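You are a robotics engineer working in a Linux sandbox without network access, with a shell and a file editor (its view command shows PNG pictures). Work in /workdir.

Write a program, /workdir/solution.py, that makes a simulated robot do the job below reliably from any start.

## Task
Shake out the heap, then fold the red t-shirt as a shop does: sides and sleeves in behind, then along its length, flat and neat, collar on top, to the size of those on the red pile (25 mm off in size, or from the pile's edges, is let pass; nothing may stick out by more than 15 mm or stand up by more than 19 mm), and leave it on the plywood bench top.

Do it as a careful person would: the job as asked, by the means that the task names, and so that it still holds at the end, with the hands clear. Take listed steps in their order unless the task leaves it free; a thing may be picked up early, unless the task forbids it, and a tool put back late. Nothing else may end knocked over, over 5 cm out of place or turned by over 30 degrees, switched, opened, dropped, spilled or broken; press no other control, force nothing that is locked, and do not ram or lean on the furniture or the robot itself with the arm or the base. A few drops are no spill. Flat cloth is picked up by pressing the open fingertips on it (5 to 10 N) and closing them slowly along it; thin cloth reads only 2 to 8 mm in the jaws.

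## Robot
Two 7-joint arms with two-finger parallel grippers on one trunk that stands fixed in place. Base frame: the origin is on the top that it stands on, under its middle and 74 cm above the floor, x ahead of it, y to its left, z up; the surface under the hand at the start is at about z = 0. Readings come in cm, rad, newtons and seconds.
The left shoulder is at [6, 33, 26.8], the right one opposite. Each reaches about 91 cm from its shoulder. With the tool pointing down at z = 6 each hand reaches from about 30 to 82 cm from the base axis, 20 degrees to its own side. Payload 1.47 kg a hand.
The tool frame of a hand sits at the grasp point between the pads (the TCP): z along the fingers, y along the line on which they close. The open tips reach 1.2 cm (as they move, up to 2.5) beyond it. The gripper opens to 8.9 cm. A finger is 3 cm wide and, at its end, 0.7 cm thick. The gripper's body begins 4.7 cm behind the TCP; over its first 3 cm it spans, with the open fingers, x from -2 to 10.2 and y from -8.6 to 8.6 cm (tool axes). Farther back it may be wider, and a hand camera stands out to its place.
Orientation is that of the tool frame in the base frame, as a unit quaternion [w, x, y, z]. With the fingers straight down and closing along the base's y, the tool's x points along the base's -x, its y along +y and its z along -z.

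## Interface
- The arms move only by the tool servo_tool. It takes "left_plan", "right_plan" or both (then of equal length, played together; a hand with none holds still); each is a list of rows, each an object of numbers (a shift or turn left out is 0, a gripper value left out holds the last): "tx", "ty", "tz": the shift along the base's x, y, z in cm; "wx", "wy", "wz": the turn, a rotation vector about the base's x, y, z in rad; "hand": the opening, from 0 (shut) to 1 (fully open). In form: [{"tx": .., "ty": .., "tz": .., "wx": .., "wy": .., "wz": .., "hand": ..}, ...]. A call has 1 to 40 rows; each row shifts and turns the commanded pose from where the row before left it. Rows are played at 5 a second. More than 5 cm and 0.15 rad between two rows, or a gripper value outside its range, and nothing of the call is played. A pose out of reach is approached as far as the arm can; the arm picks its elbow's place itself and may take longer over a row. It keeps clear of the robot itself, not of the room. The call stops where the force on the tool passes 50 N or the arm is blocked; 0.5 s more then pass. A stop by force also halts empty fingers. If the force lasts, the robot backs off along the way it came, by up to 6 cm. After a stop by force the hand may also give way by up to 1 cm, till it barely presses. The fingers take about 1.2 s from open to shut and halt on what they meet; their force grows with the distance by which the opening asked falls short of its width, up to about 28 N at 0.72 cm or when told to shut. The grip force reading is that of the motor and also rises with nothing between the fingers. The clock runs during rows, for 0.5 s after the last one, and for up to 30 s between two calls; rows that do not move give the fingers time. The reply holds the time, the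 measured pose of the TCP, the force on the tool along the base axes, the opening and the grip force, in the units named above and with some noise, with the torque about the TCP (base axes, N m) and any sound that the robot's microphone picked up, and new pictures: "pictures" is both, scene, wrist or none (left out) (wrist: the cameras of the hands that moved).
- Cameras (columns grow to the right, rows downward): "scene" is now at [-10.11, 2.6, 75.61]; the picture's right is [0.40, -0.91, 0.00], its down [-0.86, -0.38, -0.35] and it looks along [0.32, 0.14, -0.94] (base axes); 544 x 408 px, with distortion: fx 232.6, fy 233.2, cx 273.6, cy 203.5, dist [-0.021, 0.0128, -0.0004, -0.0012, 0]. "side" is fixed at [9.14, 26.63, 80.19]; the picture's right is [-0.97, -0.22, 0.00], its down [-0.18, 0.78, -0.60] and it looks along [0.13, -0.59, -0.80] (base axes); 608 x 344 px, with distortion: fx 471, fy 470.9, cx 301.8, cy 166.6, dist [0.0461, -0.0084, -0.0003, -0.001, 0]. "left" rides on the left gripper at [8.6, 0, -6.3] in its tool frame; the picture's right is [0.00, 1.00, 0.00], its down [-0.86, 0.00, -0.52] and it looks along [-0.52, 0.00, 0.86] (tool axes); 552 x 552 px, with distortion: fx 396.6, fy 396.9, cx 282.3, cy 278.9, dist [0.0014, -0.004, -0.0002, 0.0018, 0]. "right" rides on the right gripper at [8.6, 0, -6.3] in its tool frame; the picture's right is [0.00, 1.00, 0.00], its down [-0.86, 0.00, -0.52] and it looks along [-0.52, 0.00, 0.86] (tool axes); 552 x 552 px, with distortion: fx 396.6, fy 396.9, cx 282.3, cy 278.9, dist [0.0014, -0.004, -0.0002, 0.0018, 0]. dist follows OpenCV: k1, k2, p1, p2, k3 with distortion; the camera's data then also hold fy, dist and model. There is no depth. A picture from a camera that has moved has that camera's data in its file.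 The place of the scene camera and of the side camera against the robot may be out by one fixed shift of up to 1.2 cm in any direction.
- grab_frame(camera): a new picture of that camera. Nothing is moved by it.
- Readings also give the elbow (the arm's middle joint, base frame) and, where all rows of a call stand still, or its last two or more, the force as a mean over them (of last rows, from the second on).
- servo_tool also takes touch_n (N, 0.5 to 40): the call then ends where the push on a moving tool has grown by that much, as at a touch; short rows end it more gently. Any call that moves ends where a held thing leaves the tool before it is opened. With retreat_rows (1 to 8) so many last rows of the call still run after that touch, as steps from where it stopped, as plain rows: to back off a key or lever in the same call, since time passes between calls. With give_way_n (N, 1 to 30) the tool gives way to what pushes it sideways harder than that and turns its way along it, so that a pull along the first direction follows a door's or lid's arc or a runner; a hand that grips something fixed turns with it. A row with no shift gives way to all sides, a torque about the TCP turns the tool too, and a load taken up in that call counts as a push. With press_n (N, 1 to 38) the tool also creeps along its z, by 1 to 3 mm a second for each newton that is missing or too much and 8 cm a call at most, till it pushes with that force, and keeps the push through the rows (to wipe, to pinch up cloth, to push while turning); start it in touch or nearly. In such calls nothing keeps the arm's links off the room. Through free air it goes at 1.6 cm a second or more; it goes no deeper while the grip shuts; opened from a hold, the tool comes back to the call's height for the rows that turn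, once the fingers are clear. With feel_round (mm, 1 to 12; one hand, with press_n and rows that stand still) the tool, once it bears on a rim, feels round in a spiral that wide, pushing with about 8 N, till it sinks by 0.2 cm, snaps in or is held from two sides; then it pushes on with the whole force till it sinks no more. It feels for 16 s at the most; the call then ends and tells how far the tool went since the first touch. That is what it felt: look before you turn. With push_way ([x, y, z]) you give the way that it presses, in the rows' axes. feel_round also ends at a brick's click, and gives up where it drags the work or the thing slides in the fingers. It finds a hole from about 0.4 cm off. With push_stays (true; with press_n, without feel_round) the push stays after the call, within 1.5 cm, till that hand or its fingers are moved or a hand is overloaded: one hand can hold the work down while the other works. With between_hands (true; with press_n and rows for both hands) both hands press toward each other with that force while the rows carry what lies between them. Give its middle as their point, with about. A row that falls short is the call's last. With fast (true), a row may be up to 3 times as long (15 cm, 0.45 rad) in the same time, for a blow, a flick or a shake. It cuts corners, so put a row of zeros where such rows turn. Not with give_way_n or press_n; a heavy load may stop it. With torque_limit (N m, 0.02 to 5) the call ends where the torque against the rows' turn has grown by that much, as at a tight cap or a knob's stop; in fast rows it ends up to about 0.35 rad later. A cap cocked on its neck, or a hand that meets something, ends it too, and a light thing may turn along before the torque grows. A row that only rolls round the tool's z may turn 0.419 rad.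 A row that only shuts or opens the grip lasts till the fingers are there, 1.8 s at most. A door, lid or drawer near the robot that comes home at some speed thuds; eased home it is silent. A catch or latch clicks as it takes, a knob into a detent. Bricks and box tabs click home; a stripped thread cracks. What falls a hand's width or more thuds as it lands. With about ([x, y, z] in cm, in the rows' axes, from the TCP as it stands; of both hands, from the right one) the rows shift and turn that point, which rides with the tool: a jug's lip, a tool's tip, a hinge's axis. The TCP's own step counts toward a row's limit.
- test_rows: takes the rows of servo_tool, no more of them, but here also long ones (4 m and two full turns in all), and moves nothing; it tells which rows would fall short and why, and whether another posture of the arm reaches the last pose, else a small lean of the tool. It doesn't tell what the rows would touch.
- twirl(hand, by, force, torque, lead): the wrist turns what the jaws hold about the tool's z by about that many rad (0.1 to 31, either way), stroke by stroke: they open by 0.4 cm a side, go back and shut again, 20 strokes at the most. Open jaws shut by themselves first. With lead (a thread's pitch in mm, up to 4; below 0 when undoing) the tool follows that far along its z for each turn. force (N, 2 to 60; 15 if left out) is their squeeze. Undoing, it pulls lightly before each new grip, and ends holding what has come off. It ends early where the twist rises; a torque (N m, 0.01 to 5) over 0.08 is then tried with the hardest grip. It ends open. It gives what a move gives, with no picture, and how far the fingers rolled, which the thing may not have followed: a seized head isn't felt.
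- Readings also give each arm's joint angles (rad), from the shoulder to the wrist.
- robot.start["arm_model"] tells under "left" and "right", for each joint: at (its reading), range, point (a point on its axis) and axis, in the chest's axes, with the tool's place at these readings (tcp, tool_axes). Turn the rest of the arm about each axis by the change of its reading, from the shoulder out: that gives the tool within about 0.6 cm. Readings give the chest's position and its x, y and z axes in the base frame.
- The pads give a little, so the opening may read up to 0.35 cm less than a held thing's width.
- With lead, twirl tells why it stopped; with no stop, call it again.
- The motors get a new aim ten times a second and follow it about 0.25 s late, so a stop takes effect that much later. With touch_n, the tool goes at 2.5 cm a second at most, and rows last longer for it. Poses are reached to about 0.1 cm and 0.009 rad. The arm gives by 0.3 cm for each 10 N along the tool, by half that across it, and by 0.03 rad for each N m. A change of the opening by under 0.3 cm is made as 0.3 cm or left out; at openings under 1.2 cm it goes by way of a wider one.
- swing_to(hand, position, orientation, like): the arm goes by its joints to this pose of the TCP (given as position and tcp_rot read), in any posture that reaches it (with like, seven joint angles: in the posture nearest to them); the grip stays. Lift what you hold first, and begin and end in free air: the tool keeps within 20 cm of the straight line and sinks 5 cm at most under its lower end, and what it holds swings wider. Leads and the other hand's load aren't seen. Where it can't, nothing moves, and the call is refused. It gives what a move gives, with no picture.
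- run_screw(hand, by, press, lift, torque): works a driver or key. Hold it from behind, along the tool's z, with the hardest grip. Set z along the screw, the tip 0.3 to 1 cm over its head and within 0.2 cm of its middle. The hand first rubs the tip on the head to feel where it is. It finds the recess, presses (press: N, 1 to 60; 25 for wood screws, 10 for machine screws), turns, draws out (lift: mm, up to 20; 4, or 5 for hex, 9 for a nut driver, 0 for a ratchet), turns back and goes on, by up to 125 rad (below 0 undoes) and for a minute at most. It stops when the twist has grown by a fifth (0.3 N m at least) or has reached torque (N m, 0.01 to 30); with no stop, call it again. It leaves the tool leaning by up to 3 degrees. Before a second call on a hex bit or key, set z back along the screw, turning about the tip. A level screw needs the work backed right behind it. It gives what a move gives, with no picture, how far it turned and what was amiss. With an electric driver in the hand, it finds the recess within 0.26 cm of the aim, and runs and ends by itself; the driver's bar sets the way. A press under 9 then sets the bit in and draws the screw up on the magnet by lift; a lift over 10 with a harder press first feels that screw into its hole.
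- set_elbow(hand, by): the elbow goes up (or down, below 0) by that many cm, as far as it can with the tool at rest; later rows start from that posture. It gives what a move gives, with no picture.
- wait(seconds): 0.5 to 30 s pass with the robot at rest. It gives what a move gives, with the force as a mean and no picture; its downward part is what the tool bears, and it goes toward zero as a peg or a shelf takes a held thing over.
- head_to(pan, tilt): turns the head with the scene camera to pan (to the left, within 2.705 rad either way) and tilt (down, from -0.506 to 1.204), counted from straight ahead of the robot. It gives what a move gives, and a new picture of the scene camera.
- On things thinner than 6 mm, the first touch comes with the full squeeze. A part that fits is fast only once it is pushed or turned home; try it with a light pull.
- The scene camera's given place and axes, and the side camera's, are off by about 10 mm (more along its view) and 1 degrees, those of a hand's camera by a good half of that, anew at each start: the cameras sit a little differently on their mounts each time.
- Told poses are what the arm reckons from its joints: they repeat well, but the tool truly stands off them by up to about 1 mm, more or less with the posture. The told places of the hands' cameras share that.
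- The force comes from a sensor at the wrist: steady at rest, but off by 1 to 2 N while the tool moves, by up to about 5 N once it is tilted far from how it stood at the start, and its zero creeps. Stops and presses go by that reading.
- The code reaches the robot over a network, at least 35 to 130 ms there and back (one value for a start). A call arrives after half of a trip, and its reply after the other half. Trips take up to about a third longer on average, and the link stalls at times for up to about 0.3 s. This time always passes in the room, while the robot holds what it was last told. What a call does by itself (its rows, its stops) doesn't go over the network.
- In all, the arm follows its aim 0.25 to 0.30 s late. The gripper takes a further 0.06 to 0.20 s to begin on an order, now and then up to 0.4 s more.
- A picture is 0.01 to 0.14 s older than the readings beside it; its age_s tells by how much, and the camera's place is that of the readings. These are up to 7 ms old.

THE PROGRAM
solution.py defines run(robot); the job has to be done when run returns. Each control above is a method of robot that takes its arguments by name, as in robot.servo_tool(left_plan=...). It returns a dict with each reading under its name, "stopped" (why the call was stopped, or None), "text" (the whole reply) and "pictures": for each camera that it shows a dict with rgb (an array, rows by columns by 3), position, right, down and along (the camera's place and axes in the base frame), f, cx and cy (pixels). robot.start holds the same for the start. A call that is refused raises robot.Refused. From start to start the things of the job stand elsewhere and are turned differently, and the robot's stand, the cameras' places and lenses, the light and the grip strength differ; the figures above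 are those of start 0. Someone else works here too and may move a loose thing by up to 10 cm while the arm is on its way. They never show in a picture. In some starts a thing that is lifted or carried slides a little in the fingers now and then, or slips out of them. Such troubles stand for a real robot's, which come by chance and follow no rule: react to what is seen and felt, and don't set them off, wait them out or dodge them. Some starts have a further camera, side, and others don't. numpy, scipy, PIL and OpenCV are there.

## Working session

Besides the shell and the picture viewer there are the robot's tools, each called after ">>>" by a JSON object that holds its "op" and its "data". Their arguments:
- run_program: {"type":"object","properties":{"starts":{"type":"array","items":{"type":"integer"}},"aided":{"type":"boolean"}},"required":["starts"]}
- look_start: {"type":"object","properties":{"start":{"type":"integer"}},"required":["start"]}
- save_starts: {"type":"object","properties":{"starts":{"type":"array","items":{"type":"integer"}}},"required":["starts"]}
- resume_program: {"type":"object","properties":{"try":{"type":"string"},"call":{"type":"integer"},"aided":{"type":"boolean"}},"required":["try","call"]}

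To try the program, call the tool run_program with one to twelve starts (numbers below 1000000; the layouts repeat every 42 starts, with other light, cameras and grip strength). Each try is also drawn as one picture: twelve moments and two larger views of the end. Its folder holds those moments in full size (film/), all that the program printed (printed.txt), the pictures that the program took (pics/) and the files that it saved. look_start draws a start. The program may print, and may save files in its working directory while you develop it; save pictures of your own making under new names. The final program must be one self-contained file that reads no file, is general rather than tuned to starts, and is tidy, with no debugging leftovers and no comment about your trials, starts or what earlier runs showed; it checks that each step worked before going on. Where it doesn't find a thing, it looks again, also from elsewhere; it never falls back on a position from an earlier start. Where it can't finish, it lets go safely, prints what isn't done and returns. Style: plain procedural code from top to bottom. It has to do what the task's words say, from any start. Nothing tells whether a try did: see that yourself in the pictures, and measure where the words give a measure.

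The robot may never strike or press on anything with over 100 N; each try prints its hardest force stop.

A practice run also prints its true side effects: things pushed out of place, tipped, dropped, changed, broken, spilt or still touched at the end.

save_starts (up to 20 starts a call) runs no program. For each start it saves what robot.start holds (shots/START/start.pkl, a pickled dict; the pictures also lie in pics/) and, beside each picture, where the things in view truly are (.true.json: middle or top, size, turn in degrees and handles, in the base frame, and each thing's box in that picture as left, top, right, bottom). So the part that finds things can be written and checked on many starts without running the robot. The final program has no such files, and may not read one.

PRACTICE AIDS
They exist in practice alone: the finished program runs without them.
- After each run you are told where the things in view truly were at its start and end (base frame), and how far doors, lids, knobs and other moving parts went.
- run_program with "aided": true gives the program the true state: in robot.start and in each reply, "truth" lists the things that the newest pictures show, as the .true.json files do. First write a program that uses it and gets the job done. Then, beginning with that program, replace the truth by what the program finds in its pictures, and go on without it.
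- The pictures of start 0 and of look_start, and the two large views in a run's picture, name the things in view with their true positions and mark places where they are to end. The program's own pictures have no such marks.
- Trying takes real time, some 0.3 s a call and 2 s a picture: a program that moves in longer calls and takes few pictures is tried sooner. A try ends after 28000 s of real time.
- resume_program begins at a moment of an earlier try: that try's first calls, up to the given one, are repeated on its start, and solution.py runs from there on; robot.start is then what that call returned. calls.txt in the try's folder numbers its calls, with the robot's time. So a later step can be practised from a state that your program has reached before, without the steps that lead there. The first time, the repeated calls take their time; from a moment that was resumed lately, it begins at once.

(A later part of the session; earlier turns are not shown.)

```bash
cd /workdir; cat dev/p/5_cloth*; cat dev/x_full.py
```

```text
# ---------------------------------------------------------------- handling cloth

TIPS = np.array([0.0, 0.0, 2.4])   # where the fingers end, in the tool frame
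AHEAD, LEFT = np.eye(3)[:2]
ALONG, SQUARE, KEPT = 1.0, 1j, -1j   # how the jaws close, against the line between the hands; KEPT is square without a twist


def tips(hand):
    p, R = pose(hand)
    return p + R @ TIPS


def lead(keys, step):
    """Legs of one row each that lead the fingertips of both hands through keys, step apart at the most.

    A key holds a point by hand. It may hold "jaws" (ALONG, SQUARE or KEPT), "lean" (of the fingers), "step" and "pause".
    """
    ways, dislikes, pauses = {hand: [tips(hand)] for hand in HANDS}, {hand: [] for hand in HANDS}, []
    for key in keys:
        count = int(max(np.linalg.norm(key[hand] - ways[hand][-1]) for hand in HANDS) / key.get("step", step)) + 1
        for hand in HANDS:
            ways[hand] += list(np.linspace(ways[hand][-1], key[hand], count + 1)[1:])
        lines = flat(np.subtract(ways["left"], ways["right"]))
        for hand, line in product(HANDS, lines[-count:]):
            rating = (0.6 if "lean" in key else 0.3) * angle(FINGERS, solid(key.get("lean", 0j), -1.0)) + 40 * over(-CAMERA_SIDE[:, 2])
            if key.get("jaws") == KEPT:
                rating += angle(JAW_LINE, solid(1j * line * np.sign((flat(pose(hand)[1][:, 1]) / lines[0]).imag)))
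            elif key.get("jaws"):
                rating += 0.8 * off_line(JAW_LINE, solid(key["jaws"] * line))
            dislikes[hand].append(rating)
        pauses += [False] * (count - 1) + [key.get("pause", False)]
    legs = choose_poses({hand: ways[hand][1:] for hand in HANDS}, dislikes, TIPS, 120.0)
    return [dict(leg, step=14.0, pause=pause) for leg, pause in zip(legs, pauses)]


def level(span, place, height, line=1j, **more):
    """A key with both hands level, span apart; line is the direction from the right hand to the left."""
    return dict({hand: solid(place + 0.5 * SIDE[hand] * span * line, height) for hand in HANDS}, **more)


def release(away=0j):
    """Legs that open both hands and draw them off the cloth, first in the direction away."""
    low = [hand for hand in HANDS if tips(hand)[2] < 15]
    crossed = {hand: easy_pose(hand, (tips(hand)[0] - 2.0, 5.0 * SIDE[hand], 22.0)) for hand in low if SIDE[hand] * tips(hand)[1] < -12}
    return [dict({hand: shifted(hand, solid(1.7 * away)) for hand in low}, open=dict.fromkeys(HANDS, 3.5), rows=3, step=4.0),
            dict({hand: shifted(hand, solid(3.0 * away, 6.0) - 2 * pose(hand)[1][:, 2]) for hand in low}, step=4.0)] + [crossed] * bool(crossed)


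def look_down(robot, near, first=()):
    """Two pictures from above of the bench round near. The legs first are played beforehand."""
    eyes, dislikes = {}, {}
    for hand in HANDS:
        y = SIDE[hand] * np.clip(SIDE[hand] * near.imag + 16.0, 5.0, 52.0)
        eyes[hand] = [np.array([np.clip(near.real - 3.5, 34.0, 42.0), y, 67.0])]
        gaze = np.array([near.real - 2.0, 0.8 * y + 0.2 * near.imag, 0.0]) - eyes[hand][0]
        dislikes[hand] = [6 * angle(GAZE, gaze) + 1.2 * angle(CAMERA_SIDE * [1, 1, 0], AHEAD)]
    return list(move(robot, *first, *choose_poses(eyes, dislikes, LENS), pictures="wrist").values())


def look_at(robot, hand, eye, target, first=()):
    """One hand's picture from eye of the bench round target. The legs first are played beforehand."""
    other = next((leg[OTHER[hand]] for leg in first[::-1] if OTHER[hand] in leg), pose(OTHER[hand]))
    station = options_at(hand, eye, 2 * angle(GAZE, solid(target) - eye) + 0.3 * off_line(JAW_LINE, LEFT), LENS, 300)
    pick = easiest_way(hand, [station], [posture(OTHER[hand], *other)[0]], 3.0)[0]
    return [move(robot, *first, {hand: (station["p"][pick], station["R"][pick])}, pictures="wrist")[hand]]


def find_shirt(robot, near, away=0j):
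    """Let go of the shirt and look at it, round near at first and then from elsewhere, until most of its rim is seen."""
    pictures, shirt = look_down(robot, near, release(away)), None
    for place in (28 + 1j * ROOM["middle"], 45 + 1j * (ROOM["middle"] + 30), 45 + 1j * (ROOM["middle"] - 30), None):
        shirt = shirt_in(pictures)
        if place is None or shirt and shirt["seen"] > 0.8:
            break
        pictures += look_down(robot, shirt["places"].mean() if shirt and len(pictures) == 2 else place)
    if not shirt:
        raise Mishap("the shirt was not seen")
    return shirt


def pinch_poses(grips, cameras=0j):
    """Poses for grips, and how awkward they are. grips gives, by hand, a place and the direction in which the jaws close.

    cameras is the side on which the hands' cameras should be, if that matters.
    """
    upright = 0.6 * angle(FINGERS, -UP) + 2000 * abs(JAW_LINE[:, 2]) + 200 * over(-0.3 - CAMERA_SIDE[:, 2]) + 150 * over(-CAMERA_SIDE @ solid(cameras))
    ways = {hand: [solid(place, 0.7)] for hand, (place, _) in grips.items()}
    dislikes = {hand: [upright + 1.5 * off_line(JAW_LINE, solid(jaws))] for hand, (_, jaws) in grips.items()}
    poses = {hand: (p + 1.5 * np.clip(4 * R[2, 0], -1, 1) * R[:, 0], R) for hand, (p, R) in choose_poses(ways, dislikes, TIPS)[0].items()}
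    costs, balls, _ = zip(*[strain(hand, *poses[hand]) for hand in grips])
    skew = sum(off_line(poses[hand][1][:, 1], solid(jaws)) + 0.3 * angle(poses[hand][1][:, 2], -UP) for hand, (_, jaws) in grips.items())
    return poses, sum(costs) + 0.03 * skew + (into_each_other(*balls) if len(grips) == 2 else 0)


def pinch(robot, grips, opening=4.5, cameras=0j):
    """Pick up cloth from the bench."""
    poses = pinch_poses(grips, cameras)[0]
    move(robot, dict({hand: (p + 9 * UP, R) for hand, (p, R) in poses.items()}, open=dict.fromkeys(grips, opening)),
         dict({hand: (p + 2.5 * UP, R) for hand, (p, R) in poses.items()}, step=4.0), dict(poses, step=2.0))
    if any(np.linalg.norm(pose(hand)[0] - p) > 1.5 for hand, (p, _) in poses.items()):
        raise Mishap("a hand did not get down to the shirt")
    move(robot, {"rows": 2}, {"open": dict.fromkeys(grips, 0.0)}, {}, press_n=7.0, push_way=[0, 0, -1])
    loose = [hand for hand in grips if holds(hand) and NOW[hand + "_grasp_force"] < 4.5]
    if loose:
        move(robot, {"open": dict.fromkeys(loose, 1.3)}, {"open": dict.fromkeys(loose, 0.0)})
    if not all(map(holds, grips)):
        raise Mishap("the fingers did not catch the shirt")


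def across_corner(tip, inward):
    return tip + 2.8 * inward, 1j * inward


def take_trailing(robot, hand, eye, target, first, grip_on):
    """Play the legs first, look from eye at the part of the shirt that trails on the bench, and pinch it where grip_on says."""
    for tries_left in (2, 1, 0):
        shirt = shirt_in(look_at(robot, hand, eye, target, first))
        if not shirt:
            raise Mishap("the shirt's end was not seen")
        try:
            pinch(robot, {hand: grip_on(shirt)})
            log_grip(hand)  # DEV
            return
        except Mishap:
            if not tries_left:
                raise
            first = [{"open": {hand: 3.5}, "rows": 3}, {hand: shifted(hand, 9 * UP), "step": 4.5}]


def jerks(span, place, height, jaws=None):
    """Keys that shake the hanging shirt."""
    return [level(span - by, place, height - dz, jaws=jaws, step=14.0, pause=pause) for by, dz, pause in ((7, 10, False), (2, 0, False), (7, 10, False), (2, 0, True))]


def draw_taut(robot, span, place, height, jaws=None):
    """Raise the shirt in both hands, span apart at first, and draw it taut. Gives the length of the held edge."""
    move(robot, *lead([level(span, place, height, jaws=jaws), level(span + 16, place, height, jaws=jaws, step=99.0)], 8.0)[:-1])
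    apart = {hand: shifted(hand, min(10.0, 41.0 - span / 2) * SIDE[hand] * LEFT) for hand in HANDS}
    move(robot, dict(apart, step=0.5), touch_n=3.0)
    log('  length', round(np.linalg.norm(tips("left") - tips("right")), 1))  # DEV
    return np.linalg.norm(tips("left") - tips("right"))


def carry(robot, keys, step):
    """Lead the shirt through keys; at each pause and at the end, check that both hands still hold it."""
    legs = lead(keys, step)
    ends = [k + 1 for k, leg in enumerate(legs) if leg["pause"] or leg is legs[-1]]
    for first, end in zip([0] + ends, ends):
        move(robot, *legs[first:end], pictures=DEV.get('pics', 'none'))
        if not all(map(holds, HANDS)):
            raise Mishap("the shirt slipped out of a hand")


def laying(span, y, depth, jaws=None):
    """Keys that lay the shirt, which hangs by depth from both hands, away from the robot. What finds no room goes beneath."""
    end = ROOM["lay_end"]
    near = max(NEAREST, end - depth)
    keys = [level(span, x + 1j * y, z, jaws=jaws) for x, z in ((near + 8, depth + 6), (near + 4, depth + 2), (near, end - near))]
    for t, h in ((0.33, 0.755), (0.6, 0.53), (0.845, 0.27), (0.96, 0.08), (1.0, 0.0)):
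        keys.append(level(span, near + t * (end - near) + 1j * y, 1.7 + h * (end - near - 1.7), jaws=jaws))
    return keys


# ---------------------------------------------------------------- shaking out

def pick_up(robot, shirt):
    """Take a part of the heap that sticks out far and that a hand gets at easily. Gives that hand."""
    choices = []
    for turn in np.radians(np.arange(0, 360, 20)):
        tip, inward = corner_of(shirt, np.exp(1j * turn))
        bulk = (abs(shirt["places"] - tip) < 7.0).sum() / 16 + sum(over(40 - 6 * abs(tip - missed)) for missed in ROOM["missed"])
        for hand in HANDS:
            point = solid(tip + 3.0 * inward, 3.0)
            cost = strain(hand, *easy_pose(hand, point))[0] + 0.2 * over(25 - point[0])
            choices.append((bulk + 10 * cost + 0.2 * np.linalg.norm(point - shoulder_of(hand)), hand, tip, inward))
    _, hand, tip, inward = min(choices, key=lambda choice: choice[0])
    ROOM["missed"].append(tip)
    pinch(robot, {hand: across_corner(tip, inward)}, 6.0)
    ROOM["missed"].clear()
    return hand


def take_lowest(robot, holder):
    """Let the shirt hang from one hand, trail its lowest end onto the bench and take that with the other hand."""
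    hand, side = OTHER[holder], SIDE[holder]
    start = 27.0 + 1j * between(-17.0 * side, ROOM["free"], 16.0)
    end = ROOM["far"] + 2.0 if ROOM["open_ahead"] else min(56.0, ROOM["far"] - 9.0)
    end += 1j * between(start.imag + 42.0 * side, ROOM["free"], 6.0)
    travel = end - start
    way = [solid(0.5 * (flat(tips(holder)) + start), max(45.0, tips(holder)[2])), solid(start, 84.0), solid(start, 82.0),
           solid(start + 0.7 * travel, 82.0 - 0.62 * abs(travel)), solid(end, 81.0 - abs(travel))]
    aside = solid(45.0 + 1j * (start.imag - 34.0 * side), 40.0)
    first = [{"open": {hand: 3.5}, "rows": 3 if holds(hand) else 1}] + lead([{holder: point, hand: aside} for point in way], 8.0)
    near = start + 10 * travel / abs(travel)
    take_trailing(robot, hand, solid(near + 8.0 - 9j * side, 54.0), near + 4.0, first, lambda shirt: across_corner(*corner_of(shirt, -travel)))


def shake_out(robot, shirt, cut):
    """Get the shirt into the hands by its two farthest ends, shake it and lay it down. Gives how it lies then.

    A shirt whose cut is seen is out of reach; it is taken by its hem's corner with the hand from the other side.
    """
    if cut:
        holder = HANDS[int(cut["turn"].imag < 0)]
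        pinch(robot, {holder: across_corner(*corner_of(shirt, 1.0 - 2j * SIDE[holder]))})
    else:
        holder = OTHER[pick_up(robot, shirt)]
        take_lowest(robot, OTHER[holder])
    take_lowest(robot, holder)
    y = between(0.0, ROOM["free"], 38.0)
    span = np.clip(np.linalg.norm(tips("left") - tips("right")) - 2.0, 40.0, 60.0)
    span = draw_taut(robot, span, 40.0 + 1j * y, 58.0)
    carry(robot, jerks(span, 40.0 + 1j * y, 58.0) + laying(span - 1.5, y, 38.0), 7.0)
    return find_shirt(robot, 42.0 + 1j * y)


# ---------------------------------------------------------------- spreading

def holding_line(holder):
    """Where across the bench a hand holds its shoulder while the hem is laid down for the other hand."""
    return between(-12.0 * SIDE[holder], ROOM["free"], 27.0) + 12.0 * SIDE[holder]


def shoulder_grips(shirt, cut):
    """The hand that is to keep its shoulder, and grips on both shoulders; None if the hands cannot get at them."""
    choices = []
    for holder, side in product(HANDS, (1, -1)):
        marks = {holder: 65.4 + 14.2j * side, OTHER[holder]: 62.3 - 20.5j * side if cut["shoulders"][-side] > 0.85 else 65.4 - 14.2j * side}
        grips = {}
        for hand, mark in marks.items():
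            tip, inward = edge_at(shirt, cut["origin"] + cut["turn"] * mark)
            grips[hand] = tip + 2.2 * inward, 1j * inward
        cost = pinch_poses(grips)[1] + 0.2 * over(2.0 - (grips["left"][0] - grips["right"][0]).imag)
        cost += 0.05 * (grips[holder][0].real - 25.0)
        choices.append((cost + 6 * (1 - cut["shoulders"][side]) + 0.4 * over(SIDE[holder] * holding_line(holder) - 20.0), holder, grips))
    log('  shoulders', [(round(float(c[0]), 1), c[1]) for c in choices])  # DEV
    cost, holder, grips = min(choices, key=lambda choice: choice[0])
    return (holder, grips) if cost < 9.0 else None


def hem_grip(shirt, side):
    """A grip on the trailing hem, a little way in from its corner on one side."""
    corner = corner_of(shirt, -1.0 + 0.8j * side)[0]
    ring = shirt["rim"][abs(abs(shirt["rim"] - corner) - 7.5) < 1.0]
    tip, inward = edge_at(shirt, min(ring, key=lambda place: side * place.imag, default=corner))
    log('  hem', np.round([corner, tip, inward], 1))  # DEV
    return tip + 2.1 * inward, 1j * inward


def spread(robot, holder, grips):
    """Shake the shirt by its shoulders, change one hand to the hem, and lay the shirt across the bench."""
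    hand, side, y = OTHER[holder], SIDE[holder], holding_line(holder)
    pinch(robot, grips)
    span = max(np.linalg.norm(tips("left") - tips("right")) - 3.0, 24.0)
    place = 41.0 + 1j * (y - 17.0 * side)
    span = draw_taut(robot, span, place, 74.0, ALONG)
    middle = 1j * (y - 0.5 * side * span)
    carry(robot, jerks(span, place, 74.0, ALONG) + [level(span - 1.0, x + middle, z, jaws=ALONG) for x, z in ((24.0, 67.0), (55.0, 37.0))], 7.0)
    first = [{"open": {hand: 3.5}, "rows": 3}]
    take_trailing(robot, hand, solid(27.0 + 1j * (y - 12.0 * side), 42.0), 28.0 + 1j * (y + 3.0 * side), first, lambda shirt: hem_grip(shirt, side))
    place = 36.0 + 1j * ROOM["middle"]
    span = draw_taut(robot, 52.0, place, 62.0, SQUARE)
    carry(robot, jerks(span, place, 62.0, SQUARE) + laying(span - 1.0, ROOM["middle"] - 1.5 * side, 51.0, SQUARE), 7.0)
    return read_spread(find_shirt(robot, ROOM["lay_end"] - 20.0 + 1j * ROOM["middle"], 1.0), holder)


def neck_seam(robot, cut, collar):
    """How clearly the front's neckline is seen on the lying shirt."""
    neck = cut["origin"] + cut["turn"] * (61.0 + 3j * cut["side"])
    pictures = look_at(robot, collar, solid(neck, 30.0), neck)
    depth = seam_depth(pictures, cut["origin"], cut["turn"], cut["side"], FRONT_NECK)
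    log('  neck', round(float(depth), 1), 'true front', true_front_up())  # DEV
    DEV['cut'] = cut; ROOM['cut'] = cut  # DEV
    if true_front_up() is not None: return 9.0 if true_front_up() else 0.0  # DEV
    return depth


def lift_by_fold(robot, cut, collar):
    """Pinch the line of the near side's fold. Gives the span to keep, and keys that lift the shirt and shake it."""
    inward = -1j * cut["side"] * cut["turn"]
    pinch(robot, {collar: (cut["shoulder"], inward), OTHER[collar]: (cut["hem"], inward)})
    span, place = abs(flat(tips("left") - tips("right"))) + DEV['var']['stretch'], 32.0 + 1j * (ROOM["middle"] - 1.5 * SIDE[collar])
    return span, [level(span, place, height, jaws=KEPT) for height in (25.0, 63.0)] + jerks(span + 1.5, place, 63.0, KEPT)


def turn_over(robot, cut, collar):
    """Lay the spread shirt on its other face."""
    span, keys = lift_by_fold(robot, cut, collar)
    carry(robot, keys + laying(span, ROOM["middle"] - 1.5 * SIDE[collar], 51.0, KEPT), 7.0)
    return read_spread(find_shirt(robot, ROOM["lay_end"] - 20.0 + 1j * ROOM["middle"], 1.0), collar)


# ---------------------------------------------------------------- folding

def fold_sides(robot, cut, collar):
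    """Lift the shirt, front up, by its near fold, and lay it forth and back, so that both sides and sleeves go beneath."""
    span, keys = lift_by_fold(robot, cut, collar)
    y, width, far = 1j * (ROOM["middle"] - 1.5 * SIDE[collar]), ROOM["size"][1], min(ROOM["lay_end"] - 1.0, 57.0)
    height = width + DEV['var']['more']
    travel = height - 1.7 + DEV['var']['pull']
    keys += [level(span, far - 24.0 + y, 54.0, jaws=KEPT), level(span, far + y, height, jaws=KEPT, step=5.0, pause=True)]
    for t, h in DEV['var']['path']:
        keys.append(level(span, far - t * travel + y, 1.7 + h * (height - 1.7), jaws=KEPT, lean=0.6 * t, step=4.0))
    carry(robot, keys, 7.0)
    strip = measure(find_shirt(robot, far - 12.0 + y, -1.0), 1j * SIDE[collar])
    if abs(strip["width"] - width) > 5.0 or abs(strip["length"] - LENGTH) > 6.0:
        raise Mishap("the sides did not fold in neatly")
    return strip


def fold_length(robot, strip):
    """Lift the strip where it is to fold, turn it, and lay it down with the collar's half on top."""
    length, along = ROOM["size"][0], strip["along"]
    fold = strip["middle"] + along * (strip["length"] / 2 - length - 0.5)
    inward = 1j * along * np.sign((1j * along).real) * (strip["width"] / 2 - DEV['var']['inset'])
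    choices = [({near: (fold - inward, along), OTHER[near]: (fold + inward, along)}, near) for near in HANDS]
    log('  length fold', [round(float(pinch_poses(grips, 1.0)[1]), 1) for grips, near in choices], 'along', np.round(along, 2))  # DEV
    grips, near = min(choices, key=lambda choice: pinch_poses(choice[0], 1.0)[1] - SIDE[choice[1]] * along.imag)
    pinch(robot, grips, DEV['var']['opening'], cameras=1.0)
    line = flat(tips("left") - tips("right"))
    span, line, way = abs(line) + DEV['var']['stretch2'], line / abs(line), -np.sign(SIDE[near] * along.imag)
    home = min(ROOM["lay_end"] - length / 2 + 1.0, 43.0) + 1j * ROOM["last"]
    start, end = home - way * (length / 2 + DEV['var']['pull2']), home + way * length / 2
    early = np.clip((abs(fold.imag) - 12.0) / 45.0, 0.0, 0.5)   # far to one side, the near hand has to get out from under the other arm
    keys = []
    for t, height in [(0.0, 15.0), (early, length + 6.0)] + [(t, length + 5.0) for t in np.linspace(early, 1, 6)[1:]]:
        keys.append(level(span, fold + (t - min(t, early)) / (1 - early) * (start - fold), height, line * (1j / line) ** t, jaws=KEPT, pause=t == 1))
    for t, height in ((0.06, length + 0.5), (0.5, 0.53 * length), (0.94, 4.0), (1.0, 2.2)):
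        keys.append(level(span, start + t * (end - start), height, jaws=KEPT, lean=-0.7 * t * way, step=4.0))
    carry(robot, keys, 7.0)
    return measure(find_shirt(robot, home, way), -way + 0j)


def put_down(robot):
    """Bring down whatever hangs from the hands, so that it can be let go."""
    if any(holds(hand) and tips(hand)[2] > 25 for hand in HANDS):
        keys = [{hand: solid(40.0 + 1j * (ROOM["middle"] + 20.0 * SIDE[hand]), 14.0 if holds(hand) else 40.0) for hand in HANDS}]
        move(robot, *lead(keys, 8.0))


def fold_shirt(robot):
    near, shaken = ROOM["heap"], False
    for _ in range(8):
        try:
            if _time.time() - DEV['r0'] > 3300: break  # DEV
            put_down(robot)
            shirt, hold = find_shirt(robot, near), None
            near = 42.0 + 1j * ROOM["middle"]
            for _ in range(4):
                cut = read_cut(shirt) if shaken else None
                hold = cut and shoulder_grips(shirt, cut)
                if hold:
                    break
                if _time.time() - DEV['r0'] > 2900: return None  # DEV
                shirt, shaken = shake_out(robot, shirt, cut), True
            else:
                raise Mishap("the shoulders were not found")
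            collar = hold[0]
            cut = spread(robot, *hold)
            if neck_seam(robot, cut, collar) < 2.0:
                cut = turn_over(robot, cut, collar)
                neck_seam(robot, cut, collar)
            return fold_length(robot, fold_sides(robot, cut, collar))
        except Mishap as mishap:
            log('MISHAP', mishap)  # DEV
            print("Starting again:", mishap)


def run(robot):
    robot = Logged(robot)
    NOW.update(robot.start)
    rng = np.random.default_rng(int(robot.start['pictures']['scene']['rgb'].sum()))
    paths = dict(chord=((0.5, 0.5), (0.93, 0.09), (1.0, 0.0)), arc=((0.35, 0.75), (0.65, 0.47), (0.93, 0.12), (1.0, 0.0)))
    DEV['var'] = dict(stretch=1.0, more=float(rng.choice([1.0, 2.5])), pull=float(rng.choice([0.0, 2.0])), shape=str(rng.choice(['chord', 'chord', 'arc'])),
                      inset=float(rng.choice([1.9, 3.2])), opening=float(rng.choice([3.6, 5.0])), stretch2=float(rng.choice([0.3, 1.0])), pull2=float(rng.choice([2.0, 4.0])))
    log(DEV['var'])
    DEV['var']['path'] = paths[DEV['var']['shape']]
    ROOM.update(arms=robot.start["arm_model"], rounds=0, missed=[], low=np.array([-20., -60, -0.5]), high=np.array([66., 51, 200]), boxes={'pole': (np.array([-12., -4, 0]), np.array([6., 4, 80]))})
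    for hand in sorted(HANDS, key=lambda hand: SIDE[hand] * pose(hand)[0][1]):
        swing(robot, hand, *rest_pose(hand))
    survey(robot)
    plan_work()
    basket, pile = ROOM['basket'], ROOM['pile']
    home, parked = move_basket(robot, basket['middle'], at_height(pile['middle'], pile['top'] + 1.0))
    set_box('basket', basket['corners'] + (parked - basket['middle'])[:2], parked[2] + basket['top'])
    NOW.update(robot.head_to(pan=np.radians(0.4 * ROOM['middle']), tilt=0.8))
    del ROOM['boxes']['shirt']
    DEV['pics'] = 'both'
    DEV['r0'] = _time.time()
    package = fold_shirt(robot)
    if package:
        look_closely(robot, solid(package['middle']), height=40.0)
        hand = HANDS[int(package['middle'].imag < 0)]
        look_at(robot, hand, solid(package['middle'] + 38j * SIDE[hand], 17.0), package['middle'])
        move(robot, {hand: rest_pose(hand) for hand in HANDS})
        del ROOM['boxes']['basket']
        set_box('shirt', solid(package['middle'] + np.array([-19 - 15j, 19 + 15j])), 8.0, 1.0)
        move_basket(robot, parked, home)
        move(robot, {hand: rest_pose(hand) for hand in HANDS})
```

```bash
cd /workdir; cat dev/p/2_eyes* dev/p/3_survey*
```

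```text
# ---------------------------------------------------------------- seeing

LENS = np.array([8.6, 0.0, -6.3])             # a hand camera's place in its tool frame
GAZE = AXES @ np.array([-0.33, 0.0, 0.94])    # the middle of what it sees ahead of the fingers


def view_pose(hand, eye, target):
    return choose_pose(hand, eye, 2 * angle(GAZE, np.subtract(target, eye)), LENS)


def camera_axes(picture):
    return np.array([picture["right"], picture["down"], picture["along"]], float)


def camera_matrix(picture):
    return np.array([[picture["f"], 0, picture["cx"]], [0, picture.get("fy", picture["f"]), picture["cy"]], [0, 0, 1.0]])


def project(picture, points):
    seen = (np.asarray(points, float) - picture["position"]) @ camera_axes(picture).T
    x, y = (np.clip(seen[..., k] / np.maximum(seen[..., 2], 1e-3), -2, 2) for k in (0, 1))
    k1, k2, p1, p2, k3 = picture.get("dist", np.zeros(5))
    r2 = x * x + y * y
    gain = 1 + r2 * (k1 + r2 * (k2 + r2 * k3))
    bent = np.stack([x * gain + 2 * p1 * x * y + p2 * (r2 + 2 * x * x), y * gain + p1 * (r2 + 2 * y * y) + 2 * p2 * x * y], -1)
    K = camera_matrix(picture)
    return bent * [K[0, 0], K[1, 1]] + K[:2, 2]


def rays(picture, pixels):
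    flat = cv2.undistortPoints(np.asarray(pixels, float).reshape(-1, 1, 2), camera_matrix(picture),
                               np.asarray(picture.get("dist", np.zeros(5)), float)).reshape(-1, 2)
    return unit(np.c_[flat, np.ones(len(flat))] @ camera_axes(picture))


def behind_robot(picture):
    """The pixels of a picture that the robot covers."""
    if "covered" in picture:
        return picture["covered"]
    covered = np.zeros(picture["rgb"].shape[:2], np.uint8)
    readings = picture["readings"]
    balls = [((4.0 - 0.15 * z, 0.0, z), 4.5) for z in range(0, 60, 4)]
    for hand in HANDS:
        p, R, points, _ = chain(hand, np.array([readings[hand + "_joint angles"]]))
        arm = list(zip(arm_balls(hand, points[:, 3], points[:, 5], p, R)[0], np.minimum(BALL_RADII, 7.0) + 0.5))
        balls += [(at_height(shoulder_of(hand), z), 7.0) for z in range(2, 28, 5)] + (arm[:5] if hand == picture["name"] else arm)
    for middle, radius in balls:
        seen = camera_axes(picture) @ (np.asarray(middle) - picture["position"])
        if seen[2] > max(radius, 0.55 * np.linalg.norm(seen)):
            size = picture["f"] * radius / seen[2] * np.sqrt(np.linalg.norm(seen) / seen[2])
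            cv2.circle(covered, project(picture, middle).astype(int).tolist(), int(size), 1, -1)
    if picture["name"] in HANDS:
        half = readings[picture["name"] + "_grip_width"] / 22
        side = np.array([[half + 0.10, 0.10], [half + 0.20, 0.45], [half + 0.38, 0.75]])
        outline = np.r_[side, side[::-1] * [-1, 1]] * picture["f"] + [picture["cx"], picture["cy"]]
        cv2.fillPoly(covered, [outline.astype(np.int32)], 1)
    picture["covered"] = covered > 0
    return picture["covered"]


def log_colours(picture):
    if "colours" not in picture:
        picture["colours"] = np.log(cv2.GaussianBlur(picture["rgb"].astype(np.float32), (0, 0), 0.8) + 4)
    return picture["colours"]


def cleaned(mask, size=3):
    return cv2.morphologyEx(mask.astype(np.uint8), cv2.MORPH_OPEN, cv2.getStructuringElement(cv2.MORPH_ELLIPSE, (size, size)))


def red(picture):
    return cv2.morphologyEx(cleaned(log_colours(picture) @ [1, -1.55, 0.55] > 0.4), cv2.MORPH_CLOSE, np.ones((3, 3), np.uint8))


def warmth(picture):
    return cv2.blur(log_colours(picture) @ [1, -1.25, 0.25], (3, 3))


def grey(picture):
    return cleaned(warmth(picture) < ROOM["wood"][picture["name"]] - 0.075, 5)


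def brightness(picture):
    return log_colours(picture) @ [0.6, 0.3, 0.1]


def grid(xs, ys, z):
    return np.stack(np.broadcast_arrays(np.asarray(xs, float)[:, None], np.asarray(ys, float), z), -1)


def sample(picture, values, points):
    """A picture's values at a grid of points in the room; NaN where a point is not in view."""
    uv = project(picture, points).astype(np.float32)
    values = np.where(behind_robot(picture), np.nan, values).astype(np.float32)
    return cv2.remap(values, uv[..., 0], uv[..., 1], cv2.INTER_LINEAR, borderValue=np.nan)


def merged(pictures, quality, points):
    """The mean of a quality, such as red, over the pictures that show each point."""
    layers = np.array([sample(picture, quality(picture), points) for picture in pictures])
    count = np.isfinite(layers).sum(0)
    return np.where(count > 0, np.nansum(layers, 0) / np.maximum(count, 1), np.nan)


def blobs(mask, least):
    """The connected parts of a mask that have at least so many cells, the largest first."""
    count, labels, stats, _ = cv2.connectedComponentsWithStats(mask.astype(np.uint8), connectivity=4)
    return [labels == k for k in 1 + np.argsort(-stats[1:, 4]) if stats[k, 4] >= least]


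def rectangle(points):
    """The smallest rectangle round level points: its middle, long axis, length, width and corners."""
    box = cv2.boxPoints(cv2.minAreaRect(np.asarray(points)[:, :2].astype(np.float32))).astype(float)
    long, short = sorted((box[1] - box[0], box[2] - box[1]), key=np.linalg.norm, reverse=True)
    return {"middle": at_height(box.mean(0), 0), "axis": at_height(unit(long), 0), "length": np.linalg.norm(long),
            "width": np.linalg.norm(short), "corners": box}


def set_box(name, points, top, margin=0.0):
    """Note something that the arms have to keep clear of."""
    ROOM["boxes"][name] = at_height(points.min(0) - margin, -10.0), at_height(points.max(0) + margin, top)


# ---------------------------------------------------------------- the bench and the things on it

def look_round(robot, height):
    """Pictures of the whole bench from the hands' cameras."""
    pictures = []
    for eye, target in (((50, 24), (34, 8)), ((48, 32), (24, 55)), ((50, 33), (52, 72)), ((52, 26), (68, 16))):
        leg = {hand: view_pose(hand, (eye[0], eye[1] * SIDE[hand], height), (target[0], target[1] * SIDE[hand], 0)) for hand in HANDS}
        pictures += move(robot, dict(leg, open=dict.fromkeys(HANDS, 0.0), rows=6), pictures="wrist").values()
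    return pictures


def open_ahead(pictures, far):
    """Whether two pictures agree on a floor beyond the bench's far edge; if not, a wall is taken to stand there."""
    floor = grid(np.arange(far + 25, far + 90), np.arange(-40, 40), -74.0)
    layers = [sample(picture, brightness(picture), floor) for picture in pictures]
    layers = [cv2.GaussianBlur(layer, (7, 7), 1.5) for layer in layers]
    layers = [layer - cv2.blur(layer, (11, 1)) for layer in layers]
    both = np.isfinite(layers[0] + layers[1])
    log('  floor', both.sum(), np.corrcoef(layers[0][both], layers[1][both])[0, 1].round(2), layers[0][both].std().round(4))  # DEV
    return both.sum() > 500 and np.corrcoef(layers[0][both], layers[1][both])[0, 1] > 0.5


def find_things(pictures):
    """Note the bench's edges, and return roughly where the heap, the pile and the basket (or None) are."""
    ROOM["wood"] = {picture["name"]: np.percentile(warmth(picture)[:320][red(picture)[:320] == 0], 65) for picture in pictures[:2]}
    points = grid(np.arange(-10, 90, 0.5), np.arange(-110, 110, 0.5), 0.0)
    x, y = points[..., 0], points[..., 1]
    greys, reds = merged(pictures, grey, points), merged(pictures, red, points)
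    top = blobs(cleaned((greys < 0.3) | (np.isnan(greys) & (x < 25) & (abs(y) < 48)), 7), 4000)
    if not top:
        raise Mishap("the bench was not seen")
    far = np.percentile(np.where(top[0], x, 0).max(0)[abs(y[0]) < 40], 60)
    spans = [np.percentile(y[top[0] & (abs(x - strip) < 4)], [0.5, 99.5]) for strip in (4.0, far - 6)]
    ends = np.array([max(spans[0][0], spans[1][0]), min(spans[0][1], spans[1][1])])
    ROOM.update(far=far, ends=ends, open_ahead=open_ahead(pictures[-2:], far))
    ROOM["low"][1], ROOM["high"][1] = ends
    ROOM["low"][0], ROOM["high"][0] = (-20.0, far + 40) if ROOM["open_ahead"] else (-32.0, far - 0.5)
    on_bench = (x < far - 1.5) & (y > ends[0] + 1) & (y < ends[1] - 1)
    cloths = [points[blob] for blob in blobs(cleaned((reds > 0.5) & on_bench, 7), 800)[:2]]
    if len(cloths) < 2:
        raise Mishap("the heap and the pile were not both seen")
    heap, pile = sorted(cloths, key=len)
    baskets = blobs(cleaned((greys > 0.6) & on_bench & (x > 10), 21), 800)
    DEV['maps'] = greys, reds  # DEV
    return heap, pile, points[baskets[0]] if baskets else None


def top_of(pictures, quality, near, heights):
    """The rectangle of a thing's top, at the one of the heights where the pictures agree best on its outline."""
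    xs, ys = near[0] + np.arange(-30, 30, 0.3), near[1] + np.arange(-26, 26, 0.3)
    masks = []
    for picture in pictures:
        rows, columns = np.indices(picture["rgb"].shape[:2])[:, ::4, ::4]
        ray = rays(picture, np.stack([columns, rows], -1))
        foot = picture["position"] - ray * picture["position"][2] / np.minimum(ray[:, 2:], -0.01)
        inside = (foot[:, 0] < ROOM["far"] - 1) & (abs(foot[:, 1] - ROOM["ends"].mean()) < np.ptp(ROOM["ends"]) / 2 - 1)
        inside = cv2.resize(inside.reshape(rows.shape).astype(np.uint8), picture["rgb"].shape[1::-1], interpolation=cv2.INTER_NEAREST)
        masks.append(np.where(inside | (quality is red), quality(picture), np.nan))
    layers = [np.array([sample(picture, mask, grid(xs, ys, z)) for picture, mask in zip(pictures, masks)]) for z in heights]
    best = int(np.argmin([np.nanmean(abs(layer[0] - layer[-1])) for layer in layers]))
    parts = blobs(cleaned((layers[best] > 0.5).any(0) & ~(layers[best] < 0.5).any(0), 11), 3000)
    if not parts:
        raise Mishap("a thing on the bench was not seen from close by")
    points = grid(xs, ys, heights[best])
    part = min(parts, key=lambda part: np.linalg.norm(points[part].mean(0)[:2] - near[:2]))
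    return dict(rectangle(points[part]), top=heights[best])


def look_closely(robot, near, level=0.0, height=55.0):
    """Two pictures of a place on the bench from above."""
    hand = "left" if near[1] > 0 else "right"
    outward = unit((near - shoulder_of(hand)) * [1, 1, 0])
    eye = at_height(near + outward * max(6.0, 44.0 - np.linalg.norm((near - shoulder_of(hand))[:2])), height)
    p, R = view_pose(hand, eye, at_height(near, level + 5.0))
    aside = 6.0 * np.cross(UP, outward)
    first = move(robot, {hand: (p + aside, R), OTHER[hand]: rest_pose(OTHER[hand]), "open": {hand: 0.0}}, pictures="wrist")
    return [first[hand], move(robot, {hand: (p - aside, R), "rows": 4}, pictures="wrist")[hand]]


def survey(robot):
    """Find the bench, the heap, the pile and the basket, and measure the last two."""
    heap, pile, basket = find_things(look_round(robot, 56.0 + 4 * ROOM["rounds"]))
    log('  bench', ROOM['far'], ROOM['ends'], ROOM['open_ahead'], 'heap', heap.mean(0), len(heap), 'pile', pile.mean(0), len(pile), 'basket', None if basket is None else basket.mean(0))  # DEV
    pile_side = int(pile[:, 1].mean() > heap[:, 1].mean())
    beyond = ROOM["ends"][1 - pile_side] + np.array([4.0, 60.0]) * (1 - 2 * pile_side)
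    set_box("beyond", np.c_[[-20.0, 90.0], beyond], 6.0)
    set_box("further", np.c_[[-20.0, 90.0], beyond + 10 * (1 - 2 * pile_side)], 45.0)
    ROOM["high" if pile_side == 0 else "low"][1] = beyond[1]
    set_box("shirt", heap, 15.0, 1.0)
    ROOM["heap"] = flat(heap.mean(0))
    ROOM["pile"] = top_of(look_closely(robot, pile.mean(0)), red, pile.mean(0), np.arange(1.0, 10.0, 0.4))
    set_box("pile", ROOM["pile"]["corners"], ROOM["pile"]["top"] + 3.0, 1.0)
    ROOM["basket"] = None if basket is None else top_of(look_closely(robot, basket.mean(0)), grey, basket.mean(0), np.arange(4.0, 14.0, 0.4))
    log('  pile', {k: np.round(v, 1).tolist() for k, v in ROOM['pile'].items() if k != 'corners'}, '\n  basket', {k: np.round(v, 2).tolist() for k, v in ROOM['basket'].items() if k != 'corners'}, '\n ', [(t['centre'], t['yaw']) for t in (truth('folded'), truth('washing')) if t])  # DEV


def plan_work():
    """Choose where the shirt is spread, and where it ends, clear of the basket's place."""
    basket, (low, high) = ROOM["basket"], ROOM["boxes"]["pile"]
    pile_side = np.sign(low[1] + high[1] - ROOM["ends"].sum())
    free = np.array([ROOM["ends"][0] + 2, low[1] - 3] if pile_side > 0 else [high[1] + 3, ROOM["ends"][1] - 2])
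    last = free.copy()
    if basket:
        last[int(pile_side < 0)] = pile_side * ((pile_side * basket["corners"][:, 1]).max() + 3)
    size = ROOM["pile"]["length"] + 1.0, ROOM["pile"]["width"] + 0.2
    ROOM.update(free=free, size=size, middle=between(0.0, free, LENGTH / 2 + 1), last=between(0.0, last, size[1] / 2 + 2),
                lay_end=ROOM["far"] - 3.5 if ROOM["open_ahead"] else min(ROOM["far"] - 6.5, 63.0))
    log('  work', {k: np.round(ROOM[k], 1).tolist() for k in ('free', 'size', 'middle', 'lay_end', 'last')}, last)  # DEV


# ---------------------------------------------------------------- making room

def find_basket(robot, near):
    """Where the basket stands now, close to near, the middle of its foot."""
    basket, pictures = ROOM["basket"], look_closely(robot, near, near[2])
    size = np.round(np.array([basket["width"], basket["length"]]) / 0.3).astype(int)
    finds = []
    for height, turn in product([0.0] if near[2] < 2 else near[2] - np.array([0.0, 1.3, 2.6]), np.radians(np.arange(-24, 25, 3))):
        R = turn_about(UP, turn) @ np.array([basket["axis"], np.cross(UP, basket["axis"]), UP]).T
        points = at_height(near, height) + grid(np.arange(-30, 30, 0.3), np.arange(-27, 27, 0.3), basket["top"]) @ R.T
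        layer = np.nan_to_num(merged(pictures, grey, points) - 0.6)
        sums = [cv2.boxFilter(layer, -1, (size + more).tolist(), normalize=False, borderType=cv2.BORDER_CONSTANT) for more in (-10, 0, 10)]
        score = (2 * sums[1] - sums[0] - sums[2]) / (10 * size.sum())
        finds.append((score.max(), points.reshape(-1, 3)[score.argmax()] - basket["top"] * UP, R[:, 0]))
    score, foot, axis = max(finds, key=lambda find: find[0])
    log('  basket at', round(score, 2), foot, np.degrees(np.arctan2(axis[1], axis[0])).round(), (truth('washing') or {}).get('centre'))  # DEV
    if score < 0.35:
        raise Mishap("the basket was not seen")
    return foot, axis


def basket_way(foot, goal):
    """Where the basket's foot goes on a way round the front of the bench, a little above what lies beneath."""
    half = np.ptp(ROOM["basket"]["corners"], axis=0) / 2
    front = max(ROOM["far"] - half[0] - 4.0, foot[0], goal[0])
    corners = np.array([foot[:2], [front, foot[1]], [front, goal[1]], goal[:2]])
    along = np.r_[0, np.cumsum(np.linalg.norm(np.diff(corners, axis=0), axis=1))]
    steps = np.linspace(0, along[-1], int(along[-1] / 6.0) + 2)
    way = np.c_[np.interp(steps, along, corners[:, 0]), np.interp(steps, along, corners[:, 1]), np.full(len(steps), 2.5)]
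    for name in ("pile", "shirt"):
        low, high = ROOM["boxes"][name]
        above = ((way[:, :2] + half > low[:2]) & (way[:, :2] - half < high[:2])).all(1)
        for step in steps[above]:
            way[:, 2] = np.maximum(way[:, 2], high[2] + 2.0 - 0.7 * over(abs(steps - step) - 7.0))
    return way


def carry_basket(robot, foot, axis, goal):
    """Take the basket by its rim and set the middle of its foot on goal. Gives where the foot came to rest."""
    basket = ROOM["basket"]
    way = np.r_[[foot], basket_way(foot, goal), [goal + 2.5 * UP]]
    choices = []
    for hand, side, turn in np.ndindex(2, 2, 2):
        hand, rim, jaws = HANDS[hand], (1 - 2 * side) * np.cross(UP, axis), (1 - 2 * turn) * np.cross(UP, axis)
        R = np.array([np.cross(UP, jaws), jaws, -UP]).T
        places = way + rim * (basket["width"] / 2 - 0.6) + (basket["top"] - 1.8) * UP
        cost, _, joints = strain(hand, places, np.broadcast_to(R, (len(way), 3, 3)))
        choices.append((cost.max() + 0.2 * abs(joints[:, 6]).max(), hand, places, R))
    cost, hand, places, R = min(choices, key=lambda choice: choice[0])
    log('  basket choices', [round(float(c[0]), 1) for c in choices], 'heights', way[:, 2])  # DEV
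    aside = easy_pose(OTHER[hand], (40.0, -38.0 * SIDE[hand], 62.0))
    move(robot, {hand: (places[0] + 18 * UP, R), OTHER[hand]: aside, "open": {hand: 5.0}})
    move(robot, {hand: (places[0] + 6 * UP, R), "step": 4.0})
    move(robot, {hand: (places[0], R), "step": 0.5}, touch_n=8.0)
    if NOW["stopped"] or not (move(robot, {"open": {hand: 0.0}}) or holds(hand)):
        raise Mishap("the basket's rim was missed")
    move(robot, *[{hand: (p, R), "step": 8.0} for p in places[1:-1]], {hand: (places[-1], R), "step": 3.0})
    move(robot, {hand: shifted(hand, -5.0 * UP), "step": 0.5}, touch_n=7.0)
    foot = foot + pose(hand)[0] - places[0]
    log('  set down at', foot)  # DEV
    move(robot, {"open": {hand: 5.0}, "rows": 3}, {hand: shifted(hand, 16 * UP), "step": 6.0})
    return foot


def move_basket(robot, near, goal):
    """Bring the basket from about near to goal. Gives where it was taken up, and where it stands."""
    origin = None
    for _ in range(5):
        try:
            near, axis = find_basket(robot, near)
            if np.linalg.norm((near - goal)[:2]) < 3.0:
                return near if origin is None else origin, near
            if origin is None or np.linalg.norm((near - origin)[:2]) < 12.0:
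                origin = near
            near = carry_basket(robot, near, axis, goal)
        except Mishap as mishap:
            print("Trying again:", mishap)
            log('MISHAP', mishap)  # DEV
            hand = min(HANDS, key=lambda hand: tips(hand)[2])
            if holds(hand):
                move(robot, {hand: shifted(hand, -12.0 * UP), "step": 0.5}, touch_n=7.0)
            if tips(hand)[2] < 25 and np.linalg.norm((tips(hand) - near)[:2]) > 22:
                near = at_height(tips(hand), 0.0)
            move(robot, *release())
    raise Mishap("the basket could not be moved")
```

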